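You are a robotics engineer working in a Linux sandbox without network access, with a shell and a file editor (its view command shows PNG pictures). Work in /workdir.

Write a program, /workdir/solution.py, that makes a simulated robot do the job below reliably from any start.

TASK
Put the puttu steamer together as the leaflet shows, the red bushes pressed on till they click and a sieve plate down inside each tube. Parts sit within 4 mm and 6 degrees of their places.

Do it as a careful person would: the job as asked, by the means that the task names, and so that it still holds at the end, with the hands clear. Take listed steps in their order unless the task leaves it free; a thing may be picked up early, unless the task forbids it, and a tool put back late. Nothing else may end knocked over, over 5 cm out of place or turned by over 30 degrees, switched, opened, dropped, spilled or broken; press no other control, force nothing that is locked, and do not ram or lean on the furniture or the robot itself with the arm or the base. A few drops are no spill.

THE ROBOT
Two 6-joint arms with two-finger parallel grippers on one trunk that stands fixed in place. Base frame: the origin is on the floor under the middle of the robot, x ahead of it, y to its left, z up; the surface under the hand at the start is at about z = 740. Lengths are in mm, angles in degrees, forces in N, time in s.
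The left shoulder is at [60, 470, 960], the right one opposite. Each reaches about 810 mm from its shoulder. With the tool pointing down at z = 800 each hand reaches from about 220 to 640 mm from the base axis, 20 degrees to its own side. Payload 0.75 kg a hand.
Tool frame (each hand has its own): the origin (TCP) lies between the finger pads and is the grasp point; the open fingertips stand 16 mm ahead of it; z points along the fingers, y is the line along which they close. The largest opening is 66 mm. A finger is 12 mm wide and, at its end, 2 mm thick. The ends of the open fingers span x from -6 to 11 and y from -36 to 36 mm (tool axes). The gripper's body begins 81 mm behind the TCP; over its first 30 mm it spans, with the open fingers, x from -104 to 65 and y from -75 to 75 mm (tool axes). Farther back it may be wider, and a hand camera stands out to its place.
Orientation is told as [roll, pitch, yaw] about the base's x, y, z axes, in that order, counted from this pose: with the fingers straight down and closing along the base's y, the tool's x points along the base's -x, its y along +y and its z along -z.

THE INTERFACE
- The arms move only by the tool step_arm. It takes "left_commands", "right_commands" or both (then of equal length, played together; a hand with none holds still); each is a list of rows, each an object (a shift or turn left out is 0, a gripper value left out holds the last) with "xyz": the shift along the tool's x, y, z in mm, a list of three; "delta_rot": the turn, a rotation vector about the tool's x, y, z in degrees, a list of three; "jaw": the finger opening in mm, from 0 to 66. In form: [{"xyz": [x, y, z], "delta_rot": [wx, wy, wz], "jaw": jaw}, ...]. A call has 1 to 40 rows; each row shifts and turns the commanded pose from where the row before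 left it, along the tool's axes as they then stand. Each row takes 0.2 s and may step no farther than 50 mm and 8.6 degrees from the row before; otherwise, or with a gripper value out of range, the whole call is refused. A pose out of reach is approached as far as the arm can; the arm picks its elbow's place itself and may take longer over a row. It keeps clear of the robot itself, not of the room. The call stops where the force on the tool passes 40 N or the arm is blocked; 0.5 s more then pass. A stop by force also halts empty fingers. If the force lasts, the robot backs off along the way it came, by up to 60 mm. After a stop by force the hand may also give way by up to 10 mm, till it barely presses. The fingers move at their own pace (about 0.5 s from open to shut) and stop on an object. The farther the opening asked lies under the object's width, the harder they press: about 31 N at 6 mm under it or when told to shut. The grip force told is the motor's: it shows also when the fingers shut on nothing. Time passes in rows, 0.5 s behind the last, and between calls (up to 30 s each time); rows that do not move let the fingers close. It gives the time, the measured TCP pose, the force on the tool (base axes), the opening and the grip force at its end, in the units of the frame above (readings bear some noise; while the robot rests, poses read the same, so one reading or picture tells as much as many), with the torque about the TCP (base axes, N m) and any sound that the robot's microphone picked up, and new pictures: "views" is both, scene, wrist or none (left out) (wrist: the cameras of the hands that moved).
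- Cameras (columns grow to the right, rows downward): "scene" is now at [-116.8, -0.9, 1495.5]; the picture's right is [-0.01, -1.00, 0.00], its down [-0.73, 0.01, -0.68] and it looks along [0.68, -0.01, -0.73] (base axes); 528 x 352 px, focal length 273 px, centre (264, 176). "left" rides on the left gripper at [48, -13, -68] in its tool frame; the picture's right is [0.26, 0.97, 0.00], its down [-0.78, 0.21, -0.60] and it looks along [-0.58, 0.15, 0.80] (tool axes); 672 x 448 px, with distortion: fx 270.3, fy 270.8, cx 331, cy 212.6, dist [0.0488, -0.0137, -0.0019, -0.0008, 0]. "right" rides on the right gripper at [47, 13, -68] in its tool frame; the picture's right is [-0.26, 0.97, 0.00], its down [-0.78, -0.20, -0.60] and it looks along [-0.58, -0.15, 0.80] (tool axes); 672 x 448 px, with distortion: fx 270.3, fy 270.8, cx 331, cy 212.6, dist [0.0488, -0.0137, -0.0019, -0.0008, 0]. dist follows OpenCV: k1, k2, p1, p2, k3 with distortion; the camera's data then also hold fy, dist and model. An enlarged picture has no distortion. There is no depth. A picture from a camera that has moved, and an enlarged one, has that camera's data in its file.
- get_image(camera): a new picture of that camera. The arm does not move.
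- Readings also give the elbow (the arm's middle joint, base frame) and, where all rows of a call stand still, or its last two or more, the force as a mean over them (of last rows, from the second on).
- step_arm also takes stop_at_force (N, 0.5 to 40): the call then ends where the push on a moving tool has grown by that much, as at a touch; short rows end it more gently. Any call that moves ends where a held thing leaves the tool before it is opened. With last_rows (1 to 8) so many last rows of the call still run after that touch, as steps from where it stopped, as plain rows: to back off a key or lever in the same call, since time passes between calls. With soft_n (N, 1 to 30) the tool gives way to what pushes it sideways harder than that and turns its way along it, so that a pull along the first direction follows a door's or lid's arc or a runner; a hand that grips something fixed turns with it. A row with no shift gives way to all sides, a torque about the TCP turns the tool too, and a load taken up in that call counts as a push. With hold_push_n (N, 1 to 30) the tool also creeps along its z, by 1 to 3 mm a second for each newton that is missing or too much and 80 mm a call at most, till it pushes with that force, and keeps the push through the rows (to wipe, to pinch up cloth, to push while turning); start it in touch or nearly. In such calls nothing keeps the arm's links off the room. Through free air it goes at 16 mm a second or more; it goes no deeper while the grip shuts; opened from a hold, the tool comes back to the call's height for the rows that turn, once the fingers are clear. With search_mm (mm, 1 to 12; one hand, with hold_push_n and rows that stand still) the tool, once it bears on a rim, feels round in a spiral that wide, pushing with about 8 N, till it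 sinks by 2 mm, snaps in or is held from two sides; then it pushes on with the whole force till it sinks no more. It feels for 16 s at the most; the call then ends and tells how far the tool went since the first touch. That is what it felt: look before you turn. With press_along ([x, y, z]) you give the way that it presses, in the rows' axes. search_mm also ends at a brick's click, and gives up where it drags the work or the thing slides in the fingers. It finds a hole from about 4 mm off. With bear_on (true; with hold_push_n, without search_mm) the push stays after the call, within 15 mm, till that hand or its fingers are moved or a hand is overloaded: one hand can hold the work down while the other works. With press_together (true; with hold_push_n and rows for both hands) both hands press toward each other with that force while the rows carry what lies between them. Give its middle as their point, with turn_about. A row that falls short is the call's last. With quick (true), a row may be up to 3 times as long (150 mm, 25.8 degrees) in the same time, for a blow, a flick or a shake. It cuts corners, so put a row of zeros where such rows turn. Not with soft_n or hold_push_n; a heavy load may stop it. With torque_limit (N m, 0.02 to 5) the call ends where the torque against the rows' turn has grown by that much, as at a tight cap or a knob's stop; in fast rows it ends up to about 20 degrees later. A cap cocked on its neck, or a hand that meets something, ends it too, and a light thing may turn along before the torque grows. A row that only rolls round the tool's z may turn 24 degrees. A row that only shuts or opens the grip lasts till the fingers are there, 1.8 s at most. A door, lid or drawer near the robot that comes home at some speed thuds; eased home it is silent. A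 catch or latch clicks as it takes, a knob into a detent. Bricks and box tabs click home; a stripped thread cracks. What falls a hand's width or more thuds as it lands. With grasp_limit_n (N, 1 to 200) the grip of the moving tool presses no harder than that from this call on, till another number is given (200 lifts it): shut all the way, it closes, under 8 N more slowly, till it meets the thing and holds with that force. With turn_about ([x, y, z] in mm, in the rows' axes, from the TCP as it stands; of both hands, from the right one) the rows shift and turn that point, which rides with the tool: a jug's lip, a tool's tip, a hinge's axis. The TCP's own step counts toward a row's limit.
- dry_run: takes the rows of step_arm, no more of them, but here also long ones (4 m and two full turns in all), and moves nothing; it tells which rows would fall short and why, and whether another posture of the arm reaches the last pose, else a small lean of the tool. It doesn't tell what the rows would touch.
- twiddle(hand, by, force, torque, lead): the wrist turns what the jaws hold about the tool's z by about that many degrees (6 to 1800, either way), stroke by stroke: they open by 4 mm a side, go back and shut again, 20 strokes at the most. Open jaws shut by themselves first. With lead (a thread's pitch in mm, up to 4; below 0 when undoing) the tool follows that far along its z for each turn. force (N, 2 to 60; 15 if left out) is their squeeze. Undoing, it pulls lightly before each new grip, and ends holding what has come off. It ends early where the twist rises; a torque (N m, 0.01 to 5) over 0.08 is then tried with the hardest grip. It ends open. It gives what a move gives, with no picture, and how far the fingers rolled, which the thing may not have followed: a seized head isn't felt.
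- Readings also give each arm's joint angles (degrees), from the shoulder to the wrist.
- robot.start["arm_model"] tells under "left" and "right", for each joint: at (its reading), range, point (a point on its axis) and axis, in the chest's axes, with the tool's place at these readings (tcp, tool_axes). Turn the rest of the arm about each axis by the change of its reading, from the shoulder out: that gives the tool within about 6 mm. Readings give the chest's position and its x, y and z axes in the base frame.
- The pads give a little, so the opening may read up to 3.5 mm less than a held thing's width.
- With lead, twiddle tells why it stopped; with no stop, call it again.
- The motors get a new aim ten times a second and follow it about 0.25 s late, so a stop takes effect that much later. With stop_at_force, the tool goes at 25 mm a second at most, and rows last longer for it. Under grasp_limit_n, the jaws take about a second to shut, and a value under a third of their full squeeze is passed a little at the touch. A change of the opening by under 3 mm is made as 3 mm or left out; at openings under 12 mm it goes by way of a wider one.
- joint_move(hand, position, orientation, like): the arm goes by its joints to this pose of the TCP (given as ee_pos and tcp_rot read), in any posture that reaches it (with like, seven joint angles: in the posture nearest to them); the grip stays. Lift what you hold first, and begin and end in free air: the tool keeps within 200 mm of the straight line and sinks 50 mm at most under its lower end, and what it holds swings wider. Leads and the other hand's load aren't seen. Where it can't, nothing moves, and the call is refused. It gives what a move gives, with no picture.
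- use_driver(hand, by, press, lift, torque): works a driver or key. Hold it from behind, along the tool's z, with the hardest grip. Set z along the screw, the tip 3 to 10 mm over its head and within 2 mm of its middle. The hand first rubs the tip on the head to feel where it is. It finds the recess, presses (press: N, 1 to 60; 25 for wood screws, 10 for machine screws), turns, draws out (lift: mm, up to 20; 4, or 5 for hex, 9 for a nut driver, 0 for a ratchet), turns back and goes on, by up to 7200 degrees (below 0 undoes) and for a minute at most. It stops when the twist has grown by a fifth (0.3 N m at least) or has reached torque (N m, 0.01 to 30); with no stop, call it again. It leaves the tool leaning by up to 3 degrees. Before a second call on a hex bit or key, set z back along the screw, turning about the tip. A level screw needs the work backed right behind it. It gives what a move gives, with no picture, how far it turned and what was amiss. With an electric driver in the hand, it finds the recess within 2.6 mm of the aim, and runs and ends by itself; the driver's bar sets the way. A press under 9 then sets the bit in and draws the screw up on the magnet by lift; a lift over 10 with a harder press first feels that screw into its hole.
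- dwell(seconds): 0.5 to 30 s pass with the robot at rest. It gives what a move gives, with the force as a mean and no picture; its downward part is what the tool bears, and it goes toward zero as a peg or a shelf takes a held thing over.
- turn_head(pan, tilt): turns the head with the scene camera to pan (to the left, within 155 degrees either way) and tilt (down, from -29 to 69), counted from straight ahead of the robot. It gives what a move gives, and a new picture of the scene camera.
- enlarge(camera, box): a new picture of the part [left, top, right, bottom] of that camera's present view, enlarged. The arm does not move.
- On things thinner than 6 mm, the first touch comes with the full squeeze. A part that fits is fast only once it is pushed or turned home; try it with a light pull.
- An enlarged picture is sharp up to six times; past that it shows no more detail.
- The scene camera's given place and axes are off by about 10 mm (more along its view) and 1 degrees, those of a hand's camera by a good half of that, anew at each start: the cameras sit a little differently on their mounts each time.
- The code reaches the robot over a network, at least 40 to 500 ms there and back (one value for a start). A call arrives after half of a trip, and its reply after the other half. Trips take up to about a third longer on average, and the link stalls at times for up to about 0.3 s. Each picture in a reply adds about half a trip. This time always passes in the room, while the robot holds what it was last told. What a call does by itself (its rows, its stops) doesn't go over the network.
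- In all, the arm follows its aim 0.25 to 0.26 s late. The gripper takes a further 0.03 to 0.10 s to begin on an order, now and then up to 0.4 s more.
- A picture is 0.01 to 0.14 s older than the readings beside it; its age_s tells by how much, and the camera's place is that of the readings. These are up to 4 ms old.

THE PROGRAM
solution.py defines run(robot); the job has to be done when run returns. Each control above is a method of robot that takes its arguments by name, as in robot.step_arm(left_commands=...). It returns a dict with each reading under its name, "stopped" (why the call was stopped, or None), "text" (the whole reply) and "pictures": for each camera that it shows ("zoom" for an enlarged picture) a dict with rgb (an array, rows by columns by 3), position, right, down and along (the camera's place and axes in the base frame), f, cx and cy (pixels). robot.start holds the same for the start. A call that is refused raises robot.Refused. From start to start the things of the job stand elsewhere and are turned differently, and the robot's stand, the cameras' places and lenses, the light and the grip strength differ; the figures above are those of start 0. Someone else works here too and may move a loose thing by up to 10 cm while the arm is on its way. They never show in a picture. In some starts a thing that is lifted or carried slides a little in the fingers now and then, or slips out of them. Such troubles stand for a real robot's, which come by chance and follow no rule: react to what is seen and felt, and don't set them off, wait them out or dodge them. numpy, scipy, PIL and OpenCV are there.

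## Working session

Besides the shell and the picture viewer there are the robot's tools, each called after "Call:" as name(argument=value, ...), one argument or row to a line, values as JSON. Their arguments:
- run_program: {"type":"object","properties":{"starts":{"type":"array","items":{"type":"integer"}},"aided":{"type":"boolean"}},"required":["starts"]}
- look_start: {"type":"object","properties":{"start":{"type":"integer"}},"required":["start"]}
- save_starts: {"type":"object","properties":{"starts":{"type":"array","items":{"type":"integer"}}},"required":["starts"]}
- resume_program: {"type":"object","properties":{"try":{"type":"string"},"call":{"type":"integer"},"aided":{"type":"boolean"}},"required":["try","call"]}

Start 0 reads:
time_s: 0.0
left_ee_pos: [352.6, 34.7, 1020.4]
left_tcp_rot: [0.7, 0.5, -0.1]
left_wrist_force: [0.0, 1.1, -0.5]
left_torque: [0.0, -0.01, 0.0]
left_gripper_width: 66.0
left_grip_force: 0.0
left_joint angles: [56.1, 38.8, 0.0, 39.0, 0.1, 103.1, 55.9]
left_elbow: [190.9, 276.0, 1157.1]
right_ee_pos: [420.1, -327.2, 1053.6]
right_tcp_rot: [-0.1, 0.6, 0.1]
right_wrist_force: [-0.5, -0.1, -0.1]
right_torque: [-0.02, 0.02, 0.02]
right_gripper_width: 66.0
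right_grip_force: 0.2
right_joint angles: [21.6, 5.8, 0.0, 84.0, 0.1, 90.9, 21.4]
right_elbow: [142.9, -437.2, 1252.1]
chest position: [0.1, 0.1, 960.0]
chest axes: [[1.0, 0.0, 0.0], [0.0, 1.0, 0.0], [0.0, 0.0, 1.0]]
head pan, tilt: [-0.6, 46.8]
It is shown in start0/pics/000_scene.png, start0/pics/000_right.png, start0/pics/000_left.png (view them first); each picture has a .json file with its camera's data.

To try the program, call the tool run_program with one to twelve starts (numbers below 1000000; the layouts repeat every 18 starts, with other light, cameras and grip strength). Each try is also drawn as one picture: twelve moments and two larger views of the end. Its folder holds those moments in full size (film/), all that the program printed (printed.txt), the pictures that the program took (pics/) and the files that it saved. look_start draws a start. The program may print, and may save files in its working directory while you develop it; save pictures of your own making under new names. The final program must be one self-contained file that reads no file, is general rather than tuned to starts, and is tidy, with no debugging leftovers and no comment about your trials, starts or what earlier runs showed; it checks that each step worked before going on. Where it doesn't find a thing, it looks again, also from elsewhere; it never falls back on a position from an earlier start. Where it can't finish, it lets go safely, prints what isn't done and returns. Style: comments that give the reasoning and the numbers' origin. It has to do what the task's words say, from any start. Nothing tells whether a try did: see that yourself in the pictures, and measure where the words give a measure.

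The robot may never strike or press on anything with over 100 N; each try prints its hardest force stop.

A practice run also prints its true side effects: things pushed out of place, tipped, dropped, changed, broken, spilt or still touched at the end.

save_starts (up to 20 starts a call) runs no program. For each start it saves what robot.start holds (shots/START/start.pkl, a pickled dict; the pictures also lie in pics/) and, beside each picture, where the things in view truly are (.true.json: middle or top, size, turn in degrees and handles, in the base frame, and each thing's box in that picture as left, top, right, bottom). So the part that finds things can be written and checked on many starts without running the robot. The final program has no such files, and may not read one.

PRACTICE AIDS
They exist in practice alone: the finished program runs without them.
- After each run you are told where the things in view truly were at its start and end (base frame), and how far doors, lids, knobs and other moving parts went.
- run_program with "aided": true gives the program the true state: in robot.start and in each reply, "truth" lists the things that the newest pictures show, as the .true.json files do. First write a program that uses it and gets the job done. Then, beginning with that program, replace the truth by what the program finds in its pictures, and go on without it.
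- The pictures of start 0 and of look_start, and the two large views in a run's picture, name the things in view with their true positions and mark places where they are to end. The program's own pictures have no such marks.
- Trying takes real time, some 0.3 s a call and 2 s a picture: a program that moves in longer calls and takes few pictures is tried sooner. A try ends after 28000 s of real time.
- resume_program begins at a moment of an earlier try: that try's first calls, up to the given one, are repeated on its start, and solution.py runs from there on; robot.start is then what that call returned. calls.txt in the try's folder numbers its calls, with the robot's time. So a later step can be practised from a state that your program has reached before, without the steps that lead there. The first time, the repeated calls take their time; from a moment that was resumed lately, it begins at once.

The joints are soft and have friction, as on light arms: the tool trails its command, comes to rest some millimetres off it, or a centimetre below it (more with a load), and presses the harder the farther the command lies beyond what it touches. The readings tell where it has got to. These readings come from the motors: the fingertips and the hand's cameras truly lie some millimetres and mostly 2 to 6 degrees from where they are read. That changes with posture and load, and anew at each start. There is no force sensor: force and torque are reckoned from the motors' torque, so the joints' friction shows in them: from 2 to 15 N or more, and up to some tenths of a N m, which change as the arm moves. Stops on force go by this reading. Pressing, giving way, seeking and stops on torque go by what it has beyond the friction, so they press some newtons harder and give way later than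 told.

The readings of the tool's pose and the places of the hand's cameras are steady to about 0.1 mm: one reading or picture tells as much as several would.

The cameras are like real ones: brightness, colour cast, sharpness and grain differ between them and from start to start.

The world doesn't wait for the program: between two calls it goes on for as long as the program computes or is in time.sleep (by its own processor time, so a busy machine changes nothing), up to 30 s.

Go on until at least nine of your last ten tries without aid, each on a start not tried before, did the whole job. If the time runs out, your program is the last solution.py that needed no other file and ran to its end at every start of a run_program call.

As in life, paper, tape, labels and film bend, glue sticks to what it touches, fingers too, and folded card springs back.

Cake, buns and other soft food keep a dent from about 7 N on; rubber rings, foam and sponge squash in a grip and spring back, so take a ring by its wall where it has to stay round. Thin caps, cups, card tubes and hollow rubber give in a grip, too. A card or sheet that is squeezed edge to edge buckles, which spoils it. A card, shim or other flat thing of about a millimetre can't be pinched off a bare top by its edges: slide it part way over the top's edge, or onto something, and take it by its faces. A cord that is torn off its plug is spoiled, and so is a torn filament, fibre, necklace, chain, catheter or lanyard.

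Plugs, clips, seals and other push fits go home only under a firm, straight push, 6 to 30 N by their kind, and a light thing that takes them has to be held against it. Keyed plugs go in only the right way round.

```bash
cd /workdir; ls -laR . | head -50; for f in start0/pics/*.json; do echo $f; cat $f; echo; done; nproc; free -g; python3 -c "import cv2, scipy, numpy; print(cv2.__version__, scipy.__version__, numpy.__version__)"
```

```text
.:
total 16
drwxr-xr-x  4 agent agent 4096 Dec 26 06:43 .
drwxr-xr-x 22 root  root  4096 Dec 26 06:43 ..
drwxr-xr-x  2 agent agent 4096 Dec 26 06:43 pics
drwxr-xr-x  3 agent agent 4096 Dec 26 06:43 start0

./pics:
total 8
drwxr-xr-x 2 agent agent 4096 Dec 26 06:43 .
drwxr-xr-x 4 agent agent 4096 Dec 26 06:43 ..

./start0:
total 12
drwxr-xr-x 3 agent agent 4096 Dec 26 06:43 .
drwxr-xr-x 4 agent agent 4096 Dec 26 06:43 ..
drwxr-xr-x 2 agent agent 4096 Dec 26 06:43 pics

./start0/pics:
total 940
drwxr-xr-x 2 agent agent   4096 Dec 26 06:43 .
drwxr-xr-x 3 agent agent   4096 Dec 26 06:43 ..
-rw-r--r-- 1 agent agent    274 Jan  1  1970 000_left.json
-rw-r--r-- 1 agent agent 371998 Jan  1  1970 000_left.png
-rw-r--r-- 1 agent agent    276 Jan  1  1970 000_right.json
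-rw-r--r-- 1 agent agent 310294 Jan  1  1970 000_right.png
-rw-r--r-- 1 agent agent    197 Jan  1  1970 000_scene.json
-rw-r--r-- 1 agent agent 256115 Jan  1  1970 000_scene.png
start0/pics/000_left.json
{"position": [306.2, 21.4, 1088.0], "right": [-0.2551, 0.9668, 0.0149], "down": [0.7805, 0.1968, 0.5933], "along": [0.5708, 0.163, -0.8048], "f": 270.3, "cx": 331.0, "cy": 212.6, "fy": 270.8, "dist": [0.0488, -0.0137, -0.0019, -0.0008, 0], "model": "radial", "age_s": 0.028}
start0/pics/000_right.json
{"position": [372.5, -315.3, 1121.6], "right": [0.2536, 0.9673, -0.004], "down": [0.7823, -0.2025, 0.589], "along": [0.5688, -0.1525, -0.8082], "f": 270.3, "cx": 331.0, "cy": 212.6, "fy": 270.8, "dist": [0.0488, -0.0137, -0.0019, -0.0008, 0], "model": "radial", "age_s": 0.02}
start0/pics/000_scene.json
{"position": [-116.8, -0.9, 1495.5], "right": [-0.0103, -0.9999, 0.0], "down": [-0.7291, 0.0075, -0.6844], "along": [0.6844, -0.0071, -0.7291], "f": 273.4, "cx": 264.0, "cy": 176.0, "age_s": 0.028}
2
               total        used        free      shared  buff/cache   available
Mem:               3           0           3           0           0           3
Swap:              0           0           0
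4.12.0 1.16.1 2.3.5
```

View /workdir/start0/pics/000_scene.png

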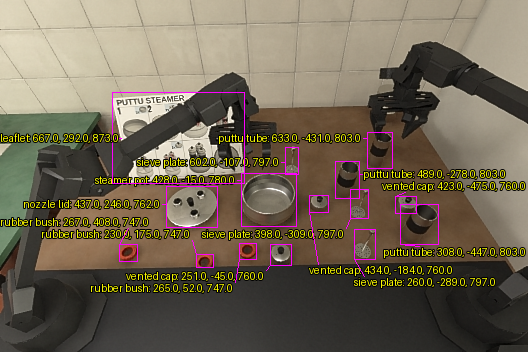

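View /workdir/start0/pics/000_right.png

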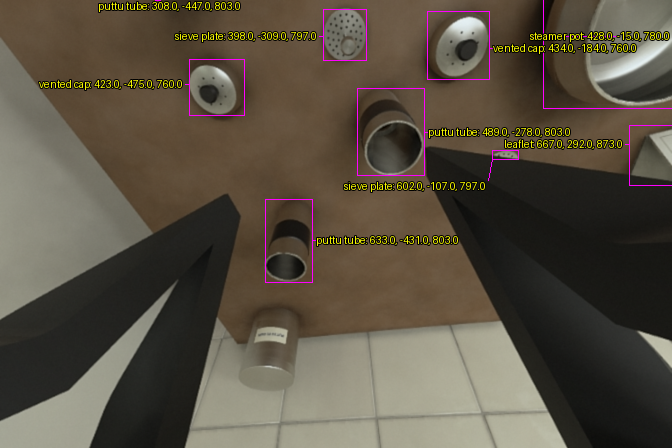

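View /workdir/start0/pics/000_left.png

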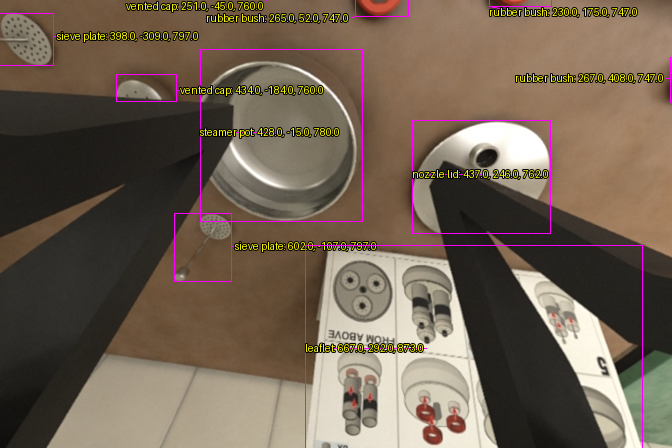

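Call:
save_starts(
  starts=[0,1,2,3,4,5,6,7,8,9,10,11,12,13,14,15,16,17],
)

```text
shots/0: start.pkl, pics/000_scene.true.json, pics/000_right.true.json, pics/000_left.true.json
shots/1: start.pkl, pics/000_scene.true.json, pics/000_right.true.json, pics/000_left.true.json
shots/2: start.pkl, pics/000_scene.true.json, pics/000_right.true.json, pics/000_left.true.json
shots/3: start.pkl, pics/000_scene.true.json, pics/000_right.true.json, pics/000_left.true.json
shots/4: start.pkl, pics/000_scene.true.json, pics/000_right.true.json, pics/000_left.true.json
shots/5: start.pkl, pics/000_scene.true.json, pics/000_right.true.json, pics/000_left.true.json
shots/6: start.pkl, pics/000_scene.true.json, pics/000_right.true.json, pics/000_left.true.json
shots/7: start.pkl, pics/000_scene.true.json, pics/000_right.true.json, pics/000_left.true.json
shots/8: start.pkl, pics/000_scene.true.json, pics/000_right.true.json, pics/000_left.true.json
shots/9: start.pkl, pics/000_scene.true.json, pics/000_right.true.json, pics/000_left.true.json
shots/10: start.pkl, pics/000_scene.true.json, pics/000_right.true.json, pics/000_left.true.json
shots/11: start.pkl, pics/000_scene.true.json, pics/000_right.true.json, pics/000_left.true.json
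shots/12: start.pkl, pics/000_scene.true.json, pics/000_right.true.json, pics/000_left.true.json
shots/13: start.pkl, pics/000_scene.true.json, pics/000_right.true.json, pics/000_left.true.json
shots/14: start.pkl, pics/000_scene.true.json, pics/000_right.true.json, pics/000_left.true.json
shots/15: start.pkl, pics/000_scene.true.json, pics/000_right.true.json, pics/000_left.true.json
shots/16: start.pkl, pics/000_scene.true.json, pics/000_right.true.json, pics/000_left.true.json
shots/17: start.pkl, pics/000_scene.true.json, pics/000_right.true.json, pics/000_left.true.json
```

Call:
look_start(
  start=1,
)

```text
time_s: 0.0
left_ee_pos: [316.3, 158.5, 1045.5]
left_tcp_rot: [0.5, 0.4, -0.1]
left_wrist_force: [-0.6, 1.0, 0.2]
left_torque: [0.0, 0.01, 0.0]
left_gripper_width: 66.0
left_grip_force: 0.0
left_joint angles: [50.5, 9.0, 0.0, 81.3, 0.1, 90.3, 50.4]
left_elbow: [127.0, 388.0, 1247.0]
right_ee_pos: [367.0, -200.8, 1007.5]
right_tcp_rot: [-0.5, 0.5, 0.0]
right_wrist_force: [-0.5, -0.2, 0.0]
right_torque: [0.03, 0.04, 0.02]
right_gripper_width: 66.0
right_grip_force: 0.1
right_joint angles: [41.3, 10.5, 0.0, 86.6, 0.0, 83.6, 41.2]
right_elbow: [144.9, -395.0, 1244.0]
chest position: [-0.0, -0.1, 960.0]
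chest axes: [[1.0, -0.0002, 0.0], [0.0002, 1.0, 0.0], [0.0, 0.0, 1.0]]
head pan, tilt: [13.0, 59.8]
pictures: runs/002_start1/pics/000_scene.png, runs/002_start1/pics/000_right.png, runs/002_start1/pics/000_left.png
```

```bash
cd /workdir; cat shots/0/pics/000_scene.true.json; echo; cat shots/1/pics/000_scene.true.json; echo; python3 -c "
import pickle
d=pickle.load(open('shots/0/start.pkl','rb'))
for k,v in d.items():
    if k=='pictures':
        for c,p in v.items(): print(c,{a:(b if a!='rgb' else b.shape) for a,b in p.items()})
    else: print(k,':',v)
"; pip list 2>/dev/null
```

```text
{"time_s": 0.0, "things": [{"name": "steamer pot", "centre": [428.0, -15.0, 780.0], "size": [182.0, 182.0, 80.0], "yaw": -97.0, "tilt": 0, "foot_top_z": [740.0, 820.0], "box": [241, 173, 296, 226]}, {"name": "nozzle lid", "centre": [437.0, 246.0, 762.0], "size": [170.0, 170.0, 44.0], "yaw": -6.0, "tilt": 0, "foot_top_z": [740.0, 784.0], "box": [166, 186, 217, 227]}, {"name": "puttu tube", "centre": [633.0, -431.0, 803.0], "size": [56.0, 56.0, 125.0], "yaw": -139.0, "tilt": 0, "foot_top_z": [740.0, 865.0], "box": [367, 132, 392, 168]}, {"name": "sieve plate", "centre": [602.0, -107.0, 797.0], "size": [48.0, 48.0, 114.0], "yaw": -65.0, "tilt": 0, "foot_top_z": [740.0, 854.0], "box": [285, 147, 298, 174]}, {"name": "vented cap", "centre": [423.0, -475.0, 760.0], "size": [64.0, 64.0, 40.0], "yaw": -76.0, "tilt": 0, "foot_top_z": [740.0, 780.0], "box": [395, 196, 416, 213]}, {"name": "puttu tube", "centre": [489.0, -278.0, 803.0], "size": [56.0, 56.0, 125.0], "yaw": 39.0, "tilt": 0, "foot_top_z": [740.0, 865.0], "box": [335, 161, 359, 198]}, {"name": "sieve plate", "centre": [398.0, -309.0, 797.0], "size": [48.0, 48.0, 114.0], "yaw": 66.0, "tilt": 0, "foot_top_z": [740.0, 854.0], "box":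 [350, 189, 368, 218]}, {"name": "vented cap", "centre": [434.0, -184.0, 760.0], "size": [64.0, 64.0, 40.0], "yaw": -171.0, "tilt": 0, "foot_top_z": [740.0, 780.0], "box": [309, 195, 328, 212]}, {"name": "puttu tube", "centre": [308.0, -447.0, 803.0], "size": [56.0, 56.0, 125.0], "yaw": -180.0, "tilt": 0, "foot_top_z": [740.0, 865.0], "box": [400, 204, 438, 244]}, {"name": "sieve plate", "centre": [260.0, -289.0, 797.0], "size": [48.0, 48.0, 114.0], "yaw": 99.0, "tilt": 0, "foot_top_z": [740.0, 854.0], "box": [354, 229, 375, 259]}, {"name": "vented cap", "centre": [251.0, -45.0, 760.0], "size": [64.0, 64.0, 40.0], "yaw": 167.0, "tilt": 0, "foot_top_z": [740.0, 780.0], "box": [270, 244, 291, 265]}, {"name": "rubber bush", "centre": [230.0, 175.0, 747.0], "size": [49.0, 49.0, 15.0], "yaw": -178.0, "tilt": 0, "foot_top_z": [740.0, 755.0], "box": [196, 254, 213, 267]}, {"name": "rubber bush", "centre": [265.0, 52.0, 747.0], "size": [49.0, 49.0, 15.0], "yaw": 95.0, "tilt": 0, "foot_top_z": [740.0, 755.0], "box": [239, 243, 256, 259]}, {"name": "rubber bush", "centre": [267.0, 408.0, 747.0], "size": [49.0, 49.0, 15.0], "yaw": 168.0, "tilt": 0, "foot_top_z": [740.0, 755.0], "box": [119, 244, 137, 261]}, {"name": "leaflet", "centre": [667.0, 292.0, 873.0], "size": [420.0, 193.0, 265.0], "yaw": -85.0, "tilt": 0, "foot_top_z": [740.0, 1005.0], "box": [112, 92, 244, 183]}]}
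{"time_s": 0.0, "things": [{"name": "steamer pot", "centre": [416.0, 87.0, 780.0], "size": [182.0, 182.0, 80.0], "yaw": 179.0, "tilt": 0, "foot_top_z": [740.0, 820.0], "box": [256, 122, 299, 162]}, {"name": "nozzle lid", "centre": [498.0, 375.0, 762.0], "size": [170.0, 170.0, 44.0], "yaw": -68.0, "tilt": 0, "foot_top_z": [740.0, 784.0], "box": [203, 111, 239, 138]}, {"name": "puttu tube", "centre": [495.0, -125.0, 803.0], "size": [56.0, 56.0, 125.0], "yaw": 176.0, "tilt": 0, "foot_top_z": [740.0, 865.0], "box": [320, 117, 341, 147]}, {"name": "sieve plate", "centre": [628.0, -74.0, 797.0], "size": [48.0, 48.0, 114.0], "yaw": -87.0, "tilt": 0, "foot_top_z": [740.0, 854.0], "box": [312, 100, 324, 123]}, {"name": "vented cap", "centre": [264.0, -11.0, 760.0], "size": [64.0, 64.0, 40.0], "yaw": -108.0, "tilt": 0, "foot_top_z": [740.0, 780.0], "box": [286, 173, 302, 189]}, {"name": "puttu tube", "centre": [615.0, 13.0, 803.0], "size": [56.0, 56.0, 125.0], "yaw": -100.0, "tilt": 0, "foot_top_z": [740.0, 865.0], "box": [293, 93, 310, 123]}, {"name": "sieve plate", "centre": [431.0, -208.0, 797.0], "size": [48.0, 48.0, 114.0], "yaw": -53.0, "tilt": 0, "foot_top_z": [740.0, 854.0], "box": [339, 139, 356, 161]}, {"name": "vented cap", "centre": [279.0, -148.0, 760.0], "size": [64.0, 64.0, 40.0], "yaw": -103.0, "tilt": 0, "foot_top_z": [740.0, 780.0], "box": [321, 176, 337, 192]}, {"name": "puttu tube", "centre": [588.0, -250.0, 803.0], "size": [56.0, 56.0, 125.0], "yaw": -6.0, "tilt": 0, "foot_top_z": [740.0, 865.0], "box": [348, 106, 373, 136]}, {"name": "sieve plate", "centre": [509.0, -309.0, 797.0], "size": [48.0, 48.0, 114.0], "yaw": -171.0, "tilt": 0, "foot_top_z": [740.0, 854.0], "box": [363, 128, 382, 151]}, {"name": "vented cap", "centre": [232.0, -293.0, 760.0], "size":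 [64.0, 64.0, 40.0], "yaw": -88.0, "tilt": 0, "foot_top_z": [740.0, 780.0], "box": [358, 194, 376, 206]}, {"name": "rubber bush", "centre": [275.0, 173.0, 747.0], "size": [49.0, 49.0, 15.0], "yaw": -57.0, "tilt": 0, "foot_top_z": [740.0, 755.0], "box": [245, 165, 256, 176]}, {"name": "rubber bush", "centre": [323.0, 321.0, 747.0], "size": [49.0, 49.0, 15.0], "yaw": -83.0, "tilt": 0, "foot_top_z": [740.0, 755.0], "box": [215, 150, 226, 161]}, {"name": "rubber bush", "centre": [277.0, 433.0, 747.0], "size": [49.0, 49.0, 15.0], "yaw": -81.0, "tilt": 0, "foot_top_z": [740.0, 755.0], "box": [186, 154, 198, 165]}]}
stopped : None
text : time_s: 0.0
left_ee_pos: [352.6, 34.7, 1020.4]
left_tcp_rot: [0.7, 0.5, -0.1]
left_wrist_force: [0.0, 1.1, -0.5]
left_torque: [0.0, -0.01, 0.0]
left_gripper_width: 66.0
left_grip_force: 0.0
left_joint angles: [56.1, 38.8, 0.0, 39.0, 0.1, 103.1, 55.9]
left_elbow: [190.9, 276.0, 1157.1]
right_ee_pos: [420.1, -327.2, 1053.6]
right_tcp_rot: [-0.1, 0.6, 0.1]
right_wrist_force: [-0.5, -0.1, -0.1]
right_torque: [-0.02, 0.02, 0.02]
right_gripper_width: 66.0
right_grip_force: 0.2
right_joint angles: [21.6, 5.8, 0.0, 84.0, 0.1, 90.9, 21.4]
right_elbow: [142.9, -437.2, 1252.1]
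chest position: [0.1, 0.1, 960.0]
chest axes: [[1.0, 0.0, 0.0], [0.0, 1.0, 0.0], [0.0, 0.0, 1.0]]
head pan, tilt: [-0.6, 46.8]
time_s : 0.0
left_ee_pos : [352.6, 34.7, 1020.4]
left_tcp_rot : [0.7, 0.5, -0.1]
left_wrist_force : [0.0, 1.1, -0.5]
left_torque : [0.0, -0.01, 0.0]
left_gripper_width : 66.0
left_grip_force : 0.0
left_joint angles : [56.1, 38.8, 0.0, 39.0, 0.1, 103.1, 55.9]
left_elbow : [190.9, 276.0, 1157.1]
right_ee_pos : [420.1, -327.2, 1053.6]
right_tcp_rot : [-0.1, 0.6, 0.1]
right_wrist_force : [-0.5, -0.1, -0.1]
right_torque : [-0.02, 0.02, 0.02]
right_gripper_width : 66.0
right_grip_force : 0.2
right_joint angles : [21.6, 5.8, 0.0, 84.0, 0.1, 90.9, 21.4]
right_elbow : [142.9, -437.2, 1252.1]
chest position : [0.1, 0.1, 960.0]
chest axes : [[1.0, 0.0, 0.0], [0.0, 1.0, 0.0], [0.0, 0.0, 1.0]]
head pan, tilt : [-0.6, 46.8]
scene {'position': array([-1.1680e+02, -9.0000e-01,  1.4955e+03]), 'right': array([-0.0103, -0.9999,  0.    ]), 'down': array([-0.7291,  0.0075, -0.6844]), 'along': array([ 0.6844, -0.0071, -0.7291]), 'f': 273.4, 'cx': 264.0, 'cy': 176.0, 'age_s': 0.028, 'rgb': (352, 528, 3)}
right {'position': array([ 372.5, -315.3, 1121.6]), 'right': array([ 0.2536,  0.9673, -0.004 ]), 'down': array([ 0.7823, -0.2025,  0.589 ]), 'along': array([ 0.5688, -0.1525, -0.8082]), 'f': 270.3, 'cx': 331.0, 'cy': 212.6, 'fy': 270.8, 'dist': array([ 0.0488, -0.0137, -0.0019, -0.0008,  0.    ]), 'model': 'radial', 'age_s': 0.02, 'rgb': (448, 672, 3)}
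left {'position': array([ 306.2,   21.4, 1088. ]), 'right': array([-0.2551,  0.9668,  0.0149]), 'down': array([0.7805, 0.1968, 0.5933]), 'along': array([ 0.5708,  0.163 , -0.8048]), 'f': 270.3, 'cx': 331.0, 'cy': 212.6, 'fy': 270.8, 'dist': array([ 0.0488, -0.0137, -0.0019, -0.0008,  0.    ]), 'model': 'radial', 'age_s': 0.028, 'rgb': (448, 672, 3)}
arm_model : {'left': {'at': [56.06, 38.77, 0.0, 38.99, 0.06, 103.11, 55.94], 'range': [[-175.0, 175.0], [-104.0, 70.0], [0.0, 0.0], [2.0, 178.0], [-175.0, 175.0], [-105.0, 126.0], [-175.0, 175.0]], 'point': [[60.0, 470.0, -48.1], [60.0, 470.0, 0.0], [60.0, 470.0, 0.0], [190.8, 275.6, 196.6], [299.9, 113.4, 239.0], [354.5, 32.4, 260.2], [353.5, 33.6, 155.4]], 'axis': [[0.0, 0.0, -1.0], [0.8297, 0.5583, 0.0], [0.0, 0.0, 0.0], [0.8297, 0.5583, 0.0], [-0.5456, 0.8108, -0.212], [0.8298, 0.5581, -0.0011], [0.0094, -0.012, 0.9999]], 'slides': [False, False, False, False, False, False, False], 'tcp': [352.7, 34.8, 60.5], 'tool_axes': [[-1.0, 0.0015, 0.0086], [0.0016, 0.9999, 0.012], [-0.0086, 0.012, -0.9999]]}, 'right': {'at': [21.56, 5.81, 0.0, 84.0, 0.11, 90.87, 21.41], 'range': [[-175.0, 175.0], [-104.0, 70.0], [0.0, 0.0], [2.0, 178.0], [-175.0, 175.0], [-105.0, 126.0], [-175.0, 175.0]], 'point': [[60.0, -470.0, -48.0], [60.0, -470.0, 0.0], [60.0, -470.0, 0.0], [143.3, -437.1, 292.4], [329.4, -363.6, 293.1], [422.4, -326.8, 293.4], [421.1, -327.1, 188.7]], 'axis': [[0.0, 0.0, 1.0], [-0.3674, 0.93, 0.0], [0.0, 0.0, 0.0], [-0.3674, 0.93, 0.0], [0.93, 0.3674, 0.0033], [-0.3675, 0.93, 0.0019], [-0.0117, -0.0026, -0.9999]], 'slides': [False, False, False, False, False, False, False], 'tcp': [420.1, -327.3, 93.7], 'tool_axes': [[-0.9999, -0.0018, 0.0109], [-0.0018, 1.0, -0.0025], [-0.0109, -0.0026, -0.9999]]}}
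```

View /workdir/runs/002_start1/pics/000_scene.png

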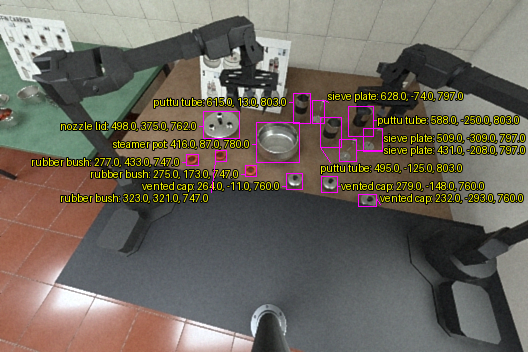

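```bash
cd /workdir; cat > lay.py <<'E'
import json,pickle,glob
import numpy as np
import matplotlib
E
python3 - <<'E'
import json,pickle,glob
for s in range(18):
    d=pickle.load(open(f'/workdir/shots/{s}/start.pkl','rb'))
    p=d['pictures']['scene']
    print('==',s,d['left_ee_pos'],d['right_ee_pos'],'cam',p['position'],p['f'],p['rgb'].shape,d['head pan, tilt'], d['chest position'])
    for c in ('left','right'):
        q=d['pictures'][c]; print('   ',c,q['f'],q['cx'],q['cy'],q['dist'],q['rgb'].shape)
    th={}
    for c in ('scene','left','right'):
        for t in json.load(open(f'/workdir/shots/{s}/pics/000_{c}.true.json'))['things']:
            th[(t['name'],tuple(t['centre']))]=t
    names=sorted(set(k[0] for k in th))
    for n in names:
        l=[t for k,t in th.items() if k[0]==n]
        print('  ',n,l[0]['size'],l[0]['foot_top_z'],[(t['centre'][0],t['centre'][1],t['yaw']) for t in l])
E
python3 -c "import matplotlib" ; python3 -c "import torch"; python3 -c "import sklearn"; python3 -c "import numba"; which gcc g++ cc; python3 --version
```

```text
== 0 [352.6, 34.7, 1020.4] [420.1, -327.2, 1053.6] cam [-1.1680e+02 -9.0000e-01  1.4955e+03] 273.4 (352, 528, 3) [-0.6, 46.8] [0.1, 0.1, 960.0]
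    left 270.3 331.0 212.6 [ 0.0488 -0.0137 -0.0019 -0.0008  0.    ] (448, 672, 3)
    right 270.3 331.0 212.6 [ 0.0488 -0.0137 -0.0019 -0.0008  0.    ] (448, 672, 3)
   leaflet [420.0, 193.0, 265.0] [740.0, 1005.0] [(667.0, 292.0, -85.0)]
   nozzle lid [170.0, 170.0, 44.0] [740.0, 784.0] [(437.0, 246.0, -6.0)]
   puttu tube [56.0, 56.0, 125.0] [740.0, 865.0] [(633.0, -431.0, -139.0), (489.0, -278.0, 39.0), (308.0, -447.0, -180.0)]
   rubber bush [49.0, 49.0, 15.0] [740.0, 755.0] [(230.0, 175.0, -178.0), (265.0, 52.0, 95.0), (267.0, 408.0, 168.0)]
   sieve plate [48.0, 48.0, 114.0] [740.0, 854.0] [(602.0, -107.0, -65.0), (398.0, -309.0, 66.0), (260.0, -289.0, 99.0)]
   steamer pot [182.0, 182.0, 80.0] [740.0, 820.0] [(428.0, -15.0, -97.0)]
   vented cap [64.0, 64.0, 40.0] [740.0, 780.0] [(423.0, -475.0, -76.0), (434.0, -184.0, -171.0), (251.0, -45.0, 167.0)]
== 1 [316.3, 158.5, 1045.5] [367.0, -200.8, 1007.5] cam [-134.5   16.7 1476.7] 201.8 (352, 528, 3) [13.0, 59.8] [-0.0, -0.1, 960.0]
    left 270.3 331.0 212.6 [ 0.0488 -0.0137 -0.0019 -0.0008  0.    ] (448, 672, 3)
    right 270.3 331.0 212.6 [ 0.0488 -0.0137 -0.0019 -0.0008  0.    ] (448, 672, 3)
   nozzle lid [170.0, 170.0, 44.0] [740.0, 784.0] [(498.0, 375.0, -68.0)]
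   puttu tube [56.0, 56.0, 125.0] [740.0, 865.0] [(495.0, -125.0, 176.0), (615.0, 13.0, -100.0), (588.0, -250.0, -6.0)]
   rubber bush [49.0, 49.0, 15.0] [740.0, 755.0] [(275.0, 173.0, -57.0), (323.0, 321.0, -83.0), (277.0, 433.0, -81.0)]
   sieve plate [48.0, 48.0, 114.0] [740.0, 854.0] [(628.0, -74.0, -87.0), (431.0, -208.0, -53.0), (509.0, -309.0, -171.0)]
   steamer pot [182.0, 182.0, 80.0] [740.0, 820.0] [(416.0, 87.0, 179.0)]
   vented cap [64.0, 64.0, 40.0] [740.0, 780.0] [(264.0, -11.0, -108.0), (279.0, -148.0, -103.0), (232.0, -293.0, -88.0)]
== 2 [258.6, 131.6, 1101.5] [277.9, -83.3, 1078.9] cam [-121.2    9.1 1489.9] 261.5 (352, 528, 3) [6.1, 50.4] [-0.1, 0.1, 960.2]
    left 270.3 331.0 212.6 [ 0.0488 -0.0137 -0.0019 -0.0008  0.    ] (448, 672, 3)
    right 270.3 331.0 212.6 [ 0.0488 -0.0137 -0.0019 -0.0008  0.    ] (448, 672, 3)
   nozzle lid [170.0, 170.0, 44.0] [740.0, 784.0] [(537.0, 387.0, -18.0)]
   puttu tube [56.0, 56.0, 125.0] [740.0, 865.0] [(585.0, -189.0, 55.0), (550.0, -86.0, -90.0), (417.0, -329.0, -14.0)]
   rubber bush [49.0, 49.0, 15.0] [740.0, 755.0] [(358.0, 192.0, 85.0), (307.0, 277.0, 121.0), (298.0, 409.0, -99.0)]
   sieve plate [48.0, 48.0, 114.0] [740.0, 854.0] [(360.0, 51.0, 169.0), (503.0, -8.0, 74.0), (560.0, -306.0, 143.0)]
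   steamer pot [182.0, 182.0, 80.0] [740.0, 820.0] [(512.0, 129.0, -90.0)]
   vented cap [64.0, 64.0, 40.0] [740.0, 780.0] [(343.0, -70.0, -115.0), (460.0, -181.0, 67.0), (336.0, -205.0, -93.0)]
== 3 [346.7, 72.9, 1026.9] [400.0, -310.1, 1018.3] cam [-120.5    6.4 1490.6] 212.2 (352, 528, 3) [4.2, 50.0] [0.1, 0.0, 960.0]
    left 270.3 331.0 212.6 [ 0.0488 -0.0137 -0.0019 -0.0008  0.    ] (448, 672, 3)
    right 270.3 331.0 212.6 [ 0.0488 -0.0137 -0.0019 -0.0008  0.    ] (448, 672, 3)
   leaflet [420.0, 193.0, 265.0] [740.0, 1005.0] [(700.0, 278.0, -97.0)]
   nozzle lid [170.0, 170.0, 44.0] [740.0, 784.0] [(430.0, 333.0, -21.0)]
   puttu tube [56.0, 56.0, 125.0] [740.0, 865.0] [(617.0, -10.0, -162.0), (387.0, -157.0, -150.0), (717.0, -130.0, 32.0)]
   rubber bush [49.0, 49.0, 15.0] [740.0, 755.0] [(272.0, 220.0, 8.0), (273.0, 294.0, 105.0), (236.0, 405.0, 24.0)]
   sieve plate [48.0, 48.0, 114.0] [740.0, 854.0] [(453.0, -354.0, 4.0), (322.0, -258.0, -27.0), (257.0, -379.0, 4.0)]
   steamer pot [182.0, 182.0, 80.0] [740.0, 820.0] [(380.0, 67.0, 101.0)]
   vented cap [64.0, 64.0, 40.0] [740.0, 780.0] [(495.0, -149.0, -166.0), (513.0, -263.0, -19.0), (343.0, -403.0, -23.0)]
== 4 [331.4, 124.4, 1036.2] [444.4, -275.3, 1010.3] cam [-129.9   -2.3 1479.3] 265.6 (352, 528, 3) [-1.7, 57.9] [-0.1, 0.0, 960.0]
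    left 270.3 331.0 212.6 [ 0.0488 -0.0137 -0.0019 -0.0008  0.    ] (448, 672, 3)
    right 270.3 331.0 212.6 [ 0.0488 -0.0137 -0.0019 -0.0008  0.    ] (448, 672, 3)
   nozzle lid [170.0, 170.0, 44.0] [740.0, 784.0] [(466.0, 278.0, -71.0)]
   puttu tube [56.0, 56.0, 125.0] [740.0, 865.0] [(601.0, -253.0, -70.0), (692.0, -279.0, -76.0), (532.0, -114.0, -160.0)]
   rubber bush [49.0, 49.0, 15.0] [740.0, 755.0] [(540.0, 13.0, 80.0), (276.0, 348.0, 148.0), (444.0, 475.0, -127.0)]
   sieve plate [48.0, 48.0, 114.0] [740.0, 854.0] [(440.0, -106.0, -160.0), (332.0, -352.0, 153.0), (486.0, -275.0, 34.0)]
   steamer pot [182.0, 182.0, 80.0] [740.0, 820.0] [(348.0, 41.0, -179.0)]
   vented cap [64.0, 64.0, 40.0] [740.0, 780.0] [(321.0, -119.0, -66.0), (396.0, -267.0, 98.0), (255.0, -228.0, 171.0)]
== 5 [327.3, 136.1, 1043.5] [381.8, -170.5, 993.9] cam [-119.8   -6.  1491.5] 251.6 (352, 528, 3) [-3.9, 49.4] [-0.2, 0.1, 959.8]
    left 270.3 331.0 212.6 [ 0.0488 -0.0137 -0.0019 -0.0008  0.    ] (448, 672, 3)
    right 270.3 331.0 212.6 [ 0.0488 -0.0137 -0.0019 -0.0008  0.    ] (448, 672, 3)
   nozzle lid [170.0, 170.0, 44.0] [740.0, 784.0] [(560.0, 285.0, -70.0)]
   puttu tube [56.0, 56.0, 125.0] [740.0, 865.0] [(632.0, -206.0, -38.0), (701.0, -76.0, 141.0), (732.0, -334.0, 103.0)]
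   rubber bush [49.0, 49.0, 15.0] [740.0, 755.0] [(377.0, 244.0, 22.0), (366.0, 381.0, -50.0), (473.0, 446.0, -141.0)]
   sieve plate [48.0, 48.0, 114.0] [740.0, 854.0] [(477.0, -121.0, -28.0), (568.0, -89.0, 146.0), (536.0, -331.0, -167.0)]
   steamer pot [182.0, 182.0, 80.0] [740.0, 820.0] [(496.0, 65.0, -89.0)]
   vented cap [64.0, 64.0, 40.0] [740.0, 780.0] [(357.0, -87.0, 44.0), (446.0, -250.0, -98.0), (494.0, -454.0, -17.0)]
== 6 [344.8, 79.5, 971.1] [374.3, -186.8, 1019.0] cam [-1.2110e+02  9.0000e-01  1.4895e+03] 220.8 (352, 528, 3) [0.6, 50.7] [0.2, -0.1, 959.8]
    left 270.3 331.0 212.6 [ 0.0488 -0.0137 -0.0019 -0.0008  0.    ] (448, 672, 3)
    right 270.3 331.0 212.6 [ 0.0488 -0.0137 -0.0019 -0.0008  0.    ] (448, 672, 3)
   leaflet [420.0, 193.0, 265.0] [740.0, 1005.0] [(672.0, 270.0, -95.0)]
   nozzle lid [170.0, 170.0, 44.0] [740.0, 784.0] [(441.0, 320.0, -168.0)]
   puttu tube [56.0, 56.0, 125.0] [740.0, 865.0] [(447.0, -94.0, -127.0), (638.0, -341.0, -158.0), (391.0, -238.0, 157.0)]
   rubber bush [49.0, 49.0, 15.0] [740.0, 755.0] [(210.0, 173.0, 138.0), (273.0, 251.0, 90.0), (209.0, 351.0, 37.0)]
   sieve plate [48.0, 48.0, 114.0] [740.0, 854.0] [(321.0, -391.0, -88.0), (599.0, -158.0, -151.0), (286.0, -128.0, 85.0)]
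   steamer pot [182.0, 182.0, 80.0] [740.0, 820.0] [(394.0, 66.0, 87.0)]
   vented cap [64.0, 64.0, 40.0] [740.0, 780.0] [(433.0, -394.0, 3.0), (229.0, -6.0, 158.0), (233.0, -242.0, -151.0)]
== 7 [340.4, 96.7, 971.0] [309.0, -172.5, 1099.8] cam [-115.3  -10.9 1498.8] 197.3 (352, 528, 3) [-6.8, 44.7] [-0.0, 0.1, 960.0]
    left 270.3 331.0 212.6 [ 0.0488 -0.0137 -0.0019 -0.0008  0.    ] (448, 672, 3)
    right 270.3 331.0 212.6 [ 0.0488 -0.0137 -0.0019 -0.0008  0.    ] (448, 672, 3)
   leaflet [420.0, 193.0, 265.0] [740.0, 1005.0] [(689.0, 160.0, -98.0)]
   nozzle lid [170.0, 170.0, 44.0] [740.0, 784.0] [(347.0, 251.0, 90.0)]
   puttu tube [56.0, 56.0, 125.0] [740.0, 865.0] [(457.0, -132.0, -94.0), (455.0, -210.0, -90.0), (493.0, -312.0, -27.0)]
   rubber bush [49.0, 49.0, 15.0] [740.0, 755.0] [(248.0, 425.0, -9.0), (392.0, 431.0, 100.0)]
   sieve plate [48.0, 48.0, 114.0] [740.0, 854.0] [(358.0, -358.0, -68.0), (651.0, -167.0, -161.0), (379.0, -151.0, -172.0)]
   steamer pot [182.0, 182.0, 80.0] [740.0, 820.0] [(370.0, 33.0, -84.0)]
   vented cap [64.0, 64.0, 40.0] [740.0, 780.0] [(226.0, -142.0, 26.0), (269.0, -252.0, -173.0), (549.0, -149.0, -106.0)]
== 8 [351.2, 227.5, 1068.3] [347.6, -64.0, 971.1] cam [-116.5    5.2 1496.2] 241.4 (352, 528, 3) [3.3, 46.4] [0.1, 0.1, 959.9]
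    left 270.3 331.0 212.6 [ 0.0488 -0.0137 -0.0019 -0.0008  0.    ] (448, 672, 3)
    right 270.3 331.0 212.6 [ 0.0488 -0.0137 -0.0019 -0.0008  0.    ] (448, 672, 3)
   nozzle lid [170.0, 170.0, 44.0] [740.0, 784.0] [(473.0, 416.0, -73.0)]
   puttu tube [56.0, 56.0, 125.0] [740.0, 865.0] [(414.0, -17.0, 17.0), (555.0, -91.0, 7.0), (449.0, -244.0, 16.0)]
   rubber bush [49.0, 49.0, 15.0] [740.0, 755.0] [(275.0, 286.0, -60.0), (238.0, 397.0, -102.0), (372.0, 574.0, -180.0)]
   sieve plate [48.0, 48.0, 114.0] [740.0, 854.0] [(506.0, -2.0, -161.0), (442.0, -113.0, 162.0), (695.0, -179.0, 19.0)]
   steamer pot [182.0, 182.0, 80.0] [740.0, 820.0] [(455.0, 150.0, -95.0)]
   vented cap [64.0, 64.0, 40.0] [740.0, 780.0] [(290.0, 9.0, 114.0), (332.0, -319.0, -128.0), (243.0, -108.0, 114.0)]
== 9 [420.0, 297.0, 1043.8] [280.0, -75.1, 1050.2] cam [-117.9    6.7 1494.2] 234.5 (352, 528, 3) [4.3, 47.6] [-0.1, 0.1, 959.9]
    left 270.3 331.0 212.6 [ 0.0488 -0.0137 -0.0019 -0.0008  0.    ] (448, 672, 3)
    right 270.3 331.0 212.6 [ 0.0488 -0.0137 -0.0019 -0.0008  0.    ] (448, 672, 3)
   leaflet [420.0, 193.0, 265.0] [740.0, 1005.0] [(733.0, 435.0, -77.0)]
   nozzle lid [170.0, 170.0, 44.0] [740.0, 784.0] [(453.0, 511.0, 14.0)]
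   puttu tube [56.0, 56.0, 125.0] [740.0, 865.0] [(678.0, 104.0, 19.0), (321.0, 5.0, 94.0), (456.0, -124.0, 12.0)]
   rubber bush [49.0, 49.0, 15.0] [740.0, 755.0] [(253.0, 263.0, 109.0), (270.0, 111.0, -101.0), (242.0, 541.0, -23.0)]
   sieve plate [48.0, 48.0, 114.0] [740.0, 854.0] [(594.0, 110.0, 90.0), (503.0, -16.0, -18.0), (262.0, -95.0, 158.0)]
   steamer pot [182.0, 182.0, 80.0] [740.0, 820.0] [(421.0, 200.0, -168.0)]
   vented cap [64.0, 64.0, 40.0] [740.0, 780.0] [(401.0, 2.0, 174.0), (497.0, -286.0, 94.0), (658.0, -138.0, 74.0)]
== 10 [340.6, 96.5, 970.3] [339.0, -244.4, 1041.1] cam [-116.   -12.1 1498. ] 216.0 (352, 528, 3) [-7.6, 45.2] [-0.1, -0.0, 960.1]
    left 270.3 331.0 212.6 [ 0.0488 -0.0137 -0.0019 -0.0008  0.    ] (448, 672, 3)
    right 270.3 331.0 212.6 [ 0.0488 -0.0137 -0.0019 -0.0008  0.    ] (448, 672, 3)
   leaflet [420.0, 193.0, 265.0] [740.0, 1005.0] [(749.0, 213.0, -95.0)]
   nozzle lid [170.0, 170.0, 44.0] [740.0, 784.0] [(494.0, 268.0, -123.0)]
   puttu tube [56.0, 56.0, 125.0] [740.0, 865.0] [(495.0, -195.0, -76.0), (300.0, -367.0, -15.0), (493.0, -283.0, 72.0)]
   rubber bush [49.0, 49.0, 15.0] [740.0, 755.0] [(257.0, 115.0, 159.0), (311.0, 219.0, 174.0), (306.0, 373.0, -98.0)]
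   sieve plate [48.0, 48.0, 114.0] [740.0, 854.0] [(559.0, -43.0, -125.0), (282.0, -248.0, -42.0), (381.0, -311.0, 92.0)]
   steamer pot [182.0, 182.0, 80.0] [740.0, 820.0] [(406.0, 12.0, -92.0)]
   vented cap [64.0, 64.0, 40.0] [740.0, 780.0] [(450.0, -460.0, -36.0), (685.0, -75.0, 55.0), (410.0, -156.0, -90.0)]
== 11 [313.0, 166.2, 1087.8] [328.0, -133.0, 1017.8] cam [-131.5   -9.5 1478.3] 248.4 (352, 528, 3) [-7.1, 58.6] [0.1, 0.0, 960.0]
    left 270.3 331.0 212.6 [ 0.0488 -0.0137 -0.0019 -0.0008  0.    ] (448, 672, 3)
    right 270.3 331.0 212.6 [ 0.0488 -0.0137 -0.0019 -0.0008  0.    ] (448, 672, 3)
   nozzle lid [170.0, 170.0, 44.0] [740.0, 784.0] [(498.0, 338.0, 3.0)]
   puttu tube [56.0, 56.0, 125.0] [740.0, 865.0] [(361.0, -147.0, 58.0), (659.0, -289.0, 112.0), (220.0, -289.0, -56.0)]
   rubber bush [49.0, 49.0, 15.0] [740.0, 755.0] [(351.0, 302.0, 172.0), (306.0, 208.0, 82.0), (220.0, 332.0, 78.0)]
   sieve plate [48.0, 48.0, 114.0] [740.0, 854.0] [(402.0, -242.0, 1.0), (515.0, -31.0, 147.0), (220.0, -61.0, -127.0)]
   steamer pot [182.0, 182.0, 80.0] [740.0, 820.0] [(365.0, 48.0, -88.0)]
   vented cap [64.0, 64.0, 40.0] [740.0, 780.0] [(249.0, -165.0, -9.0), (517.0, -392.0, -126.0), (561.0, -253.0, 46.0)]
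== 12 [278.7, 81.2, 1071.4] [311.7, -168.0, 1072.8] cam [-118.6    2.  1492.8] 246.6 (352, 528, 3) [1.2, 48.5] [-0.0, 0.2, 960.0]
    left 270.3 331.0 212.6 [ 0.0488 -0.0137 -0.0019 -0.0008  0.    ] (448, 672, 3)
    right 270.3 331.0 212.6 [ 0.0488 -0.0137 -0.0019 -0.0008  0.    ] (448, 672, 3)
   nozzle lid [170.0, 170.0, 44.0] [740.0, 784.0] [(477.0, 270.0, 80.0)]
   puttu tube [56.0, 56.0, 125.0] [740.0, 865.0] [(627.0, -152.0, 161.0), (277.0, 14.0, -143.0), (389.0, -483.0, 129.0)]
   rubber bush [49.0, 49.0, 15.0] [740.0, 755.0] [(235.0, 112.0, -94.0), (331.0, 212.0, -72.0), (286.0, 380.0, -177.0)]
   sieve plate [48.0, 48.0, 114.0] [740.0, 854.0] [(450.0, -132.0, -121.0), (624.0, -281.0, -178.0), (423.0, -261.0, 134.0)]
   steamer pot [182.0, 182.0, 80.0] [740.0, 820.0] [(450.0, 28.0, -83.0)]
   vented cap [64.0, 64.0, 40.0] [740.0, 780.0] [(292.0, -399.0, 169.0), (263.0, -145.0, -146.0), (594.0, -363.0, -84.0)]
== 13 [314.7, 163.4, 1057.6] [276.4, -86.7, 1085.9] cam [-126.3    3.9 1483.3] 225.7 (352, 528, 3) [2.8, 55.0] [0.2, -0.0, 960.0]
    left 270.3 331.0 212.6 [ 0.0488 -0.0137 -0.0019 -0.0008  0.    ] (448, 672, 3)
    right 270.3 331.0 212.6 [ 0.0488 -0.0137 -0.0019 -0.0008  0.    ] (448, 672, 3)
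   nozzle lid [170.0, 170.0, 44.0] [740.0, 784.0] [(449.0, 430.0, -159.0)]
   puttu tube [56.0, 56.0, 125.0] [740.0, 865.0] [(464.0, -130.0, -93.0), (402.0, -223.0, -50.0), (502.0, -252.0, 169.0)]
   rubber bush [49.0, 49.0, 15.0] [740.0, 755.0] [(288.0, 203.0, 160.0), (259.0, 288.0, -118.0), (248.0, 437.0, -102.0)]
   sieve plate [48.0, 48.0, 114.0] [740.0, 854.0] [(388.0, -41.0, 89.0), (295.0, -57.0, -170.0), (677.0, -329.0, -63.0)]
   steamer pot [182.0, 182.0, 80.0] [740.0, 820.0] [(444.0, 135.0, -77.0)]
   vented cap [64.0, 64.0, 40.0] [740.0, 780.0] [(249.0, 107.0, -104.0), (247.0, -146.0, 64.0), (479.0, -358.0, -126.0)]
== 14 [354.4, 221.5, 1062.5] [350.3, -54.0, 970.0] cam [-132.5   10.7 1477.5] 213.5 (352, 528, 3) [8.2, 59.2] [-0.1, -0.1, 960.0]
    left 270.3 331.0 212.6 [ 0.0488 -0.0137 -0.0019 -0.0008  0.    ] (448, 672, 3)
    right 270.3 331.0 212.6 [ 0.0488 -0.0137 -0.0019 -0.0008  0.    ] (448, 672, 3)
   leaflet [420.0, 193.0, 265.0] [740.0, 1005.0] [(732.0, 275.0, -92.0)]
   nozzle lid [170.0, 170.0, 44.0] [740.0, 784.0] [(454.0, 456.0, -52.0)]
   puttu tube [56.0, 56.0, 125.0] [740.0, 865.0] [(613.0, -40.0, -48.0), (499.0, -74.0, -35.0), (599.0, -265.0, -148.0)]
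   rubber bush [49.0, 49.0, 15.0] [740.0, 755.0] [(387.0, -69.0, 159.0), (289.0, 331.0, -95.0), (268.0, 434.0, 113.0)]
   sieve plate [48.0, 48.0, 114.0] [740.0, 854.0] [(576.0, 135.0, -72.0), (304.0, -158.0, -173.0), (412.0, -160.0, -77.0)]
   steamer pot [182.0, 182.0, 80.0] [740.0, 820.0] [(422.0, 132.0, -97.0)]
   vented cap [64.0, 64.0, 40.0] [740.0, 780.0] [(252.0, 21.0, -100.0), (427.0, -374.0, 5.0), (268.0, -283.0, 18.0)]
== 15 [339.9, 98.6, 1028.1] [362.6, -208.0, 1021.3] cam [-136.7   20.9 1475.6] 208.4 (352, 528, 3) [16.6, 60.7] [0.0, 0.1, 960.1]
    left 270.3 331.0 212.6 [ 0.0488 -0.0137 -0.0019 -0.0008  0.    ] (448, 672, 3)
    right 270.3 331.0 212.6 [ 0.0488 -0.0137 -0.0019 -0.0008  0.    ] (448, 672, 3)
   nozzle lid [170.0, 170.0, 44.0] [740.0, 784.0] [(433.0, 335.0, -165.0)]
   puttu tube [56.0, 56.0, 125.0] [740.0, 865.0] [(634.0, -302.0, 34.0), (525.0, -113.0, 113.0), (534.0, -250.0, -39.0)]
   rubber bush [49.0, 49.0, 15.0] [740.0, 755.0] [(244.0, 46.0, -11.0), (242.0, 334.0, -94.0), (267.0, 409.0, 69.0)]
   sieve plate [48.0, 48.0, 114.0] [740.0, 854.0] [(383.0, -120.0, -60.0), (396.0, -323.0, 80.0), (395.0, -209.0, -47.0)]
   steamer pot [182.0, 182.0, 80.0] [740.0, 820.0] [(450.0, 82.0, 5.0)]
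   vented cap [64.0, 64.0, 40.0] [740.0, 780.0] [(255.0, 168.0, 170.0), (274.0, -158.0, 157.0), (300.0, -315.0, -175.0)]
== 16 [273.7, 97.8, 1079.9] [303.9, -181.4, 1081.6] cam [-129.6   -9.  1480.2] 224.1 (352, 528, 3) [-6.6, 57.2] [-0.1, -0.1, 960.1]
    left 270.3 331.0 212.6 [ 0.0488 -0.0137 -0.0019 -0.0008  0.    ] (448, 672, 3)
    right 270.3 331.0 212.6 [ 0.0488 -0.0137 -0.0019 -0.0008  0.    ] (448, 672, 3)
   nozzle lid [170.0, 170.0, 44.0] [740.0, 784.0] [(542.0, 322.0, -108.0)]
   puttu tube [56.0, 56.0, 125.0] [740.0, 865.0] [(536.0, -118.0, -77.0), (431.0, -226.0, 87.0), (548.0, -232.0, -67.0)]
   rubber bush [49.0, 49.0, 15.0] [740.0, 755.0] [(338.0, 87.0, -93.0), (413.0, 498.0, 47.0), (367.0, 353.0, -41.0)]
   sieve plate [48.0, 48.0, 114.0] [740.0, 854.0] [(538.0, -314.0, 76.0), (349.0, -293.0, 99.0), (693.0, -274.0, 66.0)]
   steamer pot [182.0, 182.0, 80.0] [740.0, 820.0] [(499.0, 77.0, -88.0)]
   vented cap [64.0, 64.0, 40.0] [740.0, 780.0] [(317.0, -21.0, 174.0), (412.0, -102.0, -71.0), (296.0, -400.0, 179.0)]
== 17 [393.0, 318.4, 1047.1] [280.5, -74.5, 1046.6] cam [-124.3   19.8 1488.4] 239.3 (352, 528, 3) [13.4, 51.4] [0.0, -0.0, 960.2]
    left 270.3 331.0 212.6 [ 0.0488 -0.0137 -0.0019 -0.0008  0.    ] (448, 672, 3)
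    right 270.3 331.0 212.6 [ 0.0488 -0.0137 -0.0019 -0.0008  0.    ] (448, 672, 3)
   leaflet [420.0, 193.0, 265.0] [740.0, 1005.0] [(785.0, 262.0, -100.0)]
   nozzle lid [170.0, 170.0, 44.0] [740.0, 784.0] [(476.0, 422.0, -76.0)]
   puttu tube [56.0, 56.0, 125.0] [740.0, 865.0] [(567.0, 147.0, 108.0), (578.0, -168.0, -53.0), (460.0, -323.0, 177.0)]
   rubber bush [49.0, 49.0, 15.0] [740.0, 755.0] [(285.0, 320.0, -74.0), (283.0, 421.0, -35.0), (397.0, 595.0, -23.0)]
   sieve plate [48.0, 48.0, 114.0] [740.0, 854.0] [(562.0, 66.0, -174.0), (393.0, -144.0, -148.0), (524.0, -15.0, -147.0)]
   steamer pot [182.0, 182.0, 80.0] [740.0, 820.0] [(361.0, 139.0, 168.0)]
   vented cap [64.0, 64.0, 40.0] [740.0, 780.0] [(261.0, -19.0, -83.0), (368.0, -38.0, -64.0), (281.0, -154.0, -59.0)]
Python 3.13.15Traceback (most recent call last):
  File "<string>", line 1, in <module>
    import matplotlib
ModuleNotFoundError: No module named 'matplotlib'
Traceback (most recent call last):
  File "<string>", line 1, in <module>
    import torch
ModuleNotFoundError: No module named 'torch'
Traceback (most recent call last):
  File "<string>", line 1, in <module>
    import sklearn
ModuleNotFoundError: No module named 'sklearn'
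Traceback (most recent call last):
  File "<string>", line 1, in <module>
    import numba
ModuleNotFoundError: No module named 'numba'
which: no gcc in (/usr/local/sbin:/usr/local/bin:/usr/sbin:/usr/bin:/sbin:/bin)
which: no g++ in (/usr/local/sbin:/usr/local/bin:/usr/sbin:/usr/bin:/sbin:/bin)
which: no cc in (/usr/local/sbin:/usr/local/bin:/usr/sbin:/usr/bin:/sbin:/bin)
```

```bash
cd /workdir; python3 - <<'E'
import pickle, numpy as np, cv2
ims=[]
for s in range(18):
    d=pickle.load(open(f'/workdir/shots/{s}/start.pkl','rb'))
    im=d['pictures']['scene']['rgb'][:,:,::-1].copy()
    cv2.putText(im,str(s),(5,20),0,0.7,(0,255,255),2)
    ims.append(cv2.resize(im,(528,352)))
for k in range(2):
    m=np.vstack([np.hstack(ims[k*9+i*3:k*9+i*3+3]) for i in range(3)])
    cv2.imwrite(f'pics/mont{k}.png',m)
E
```

```text
(no output)
```

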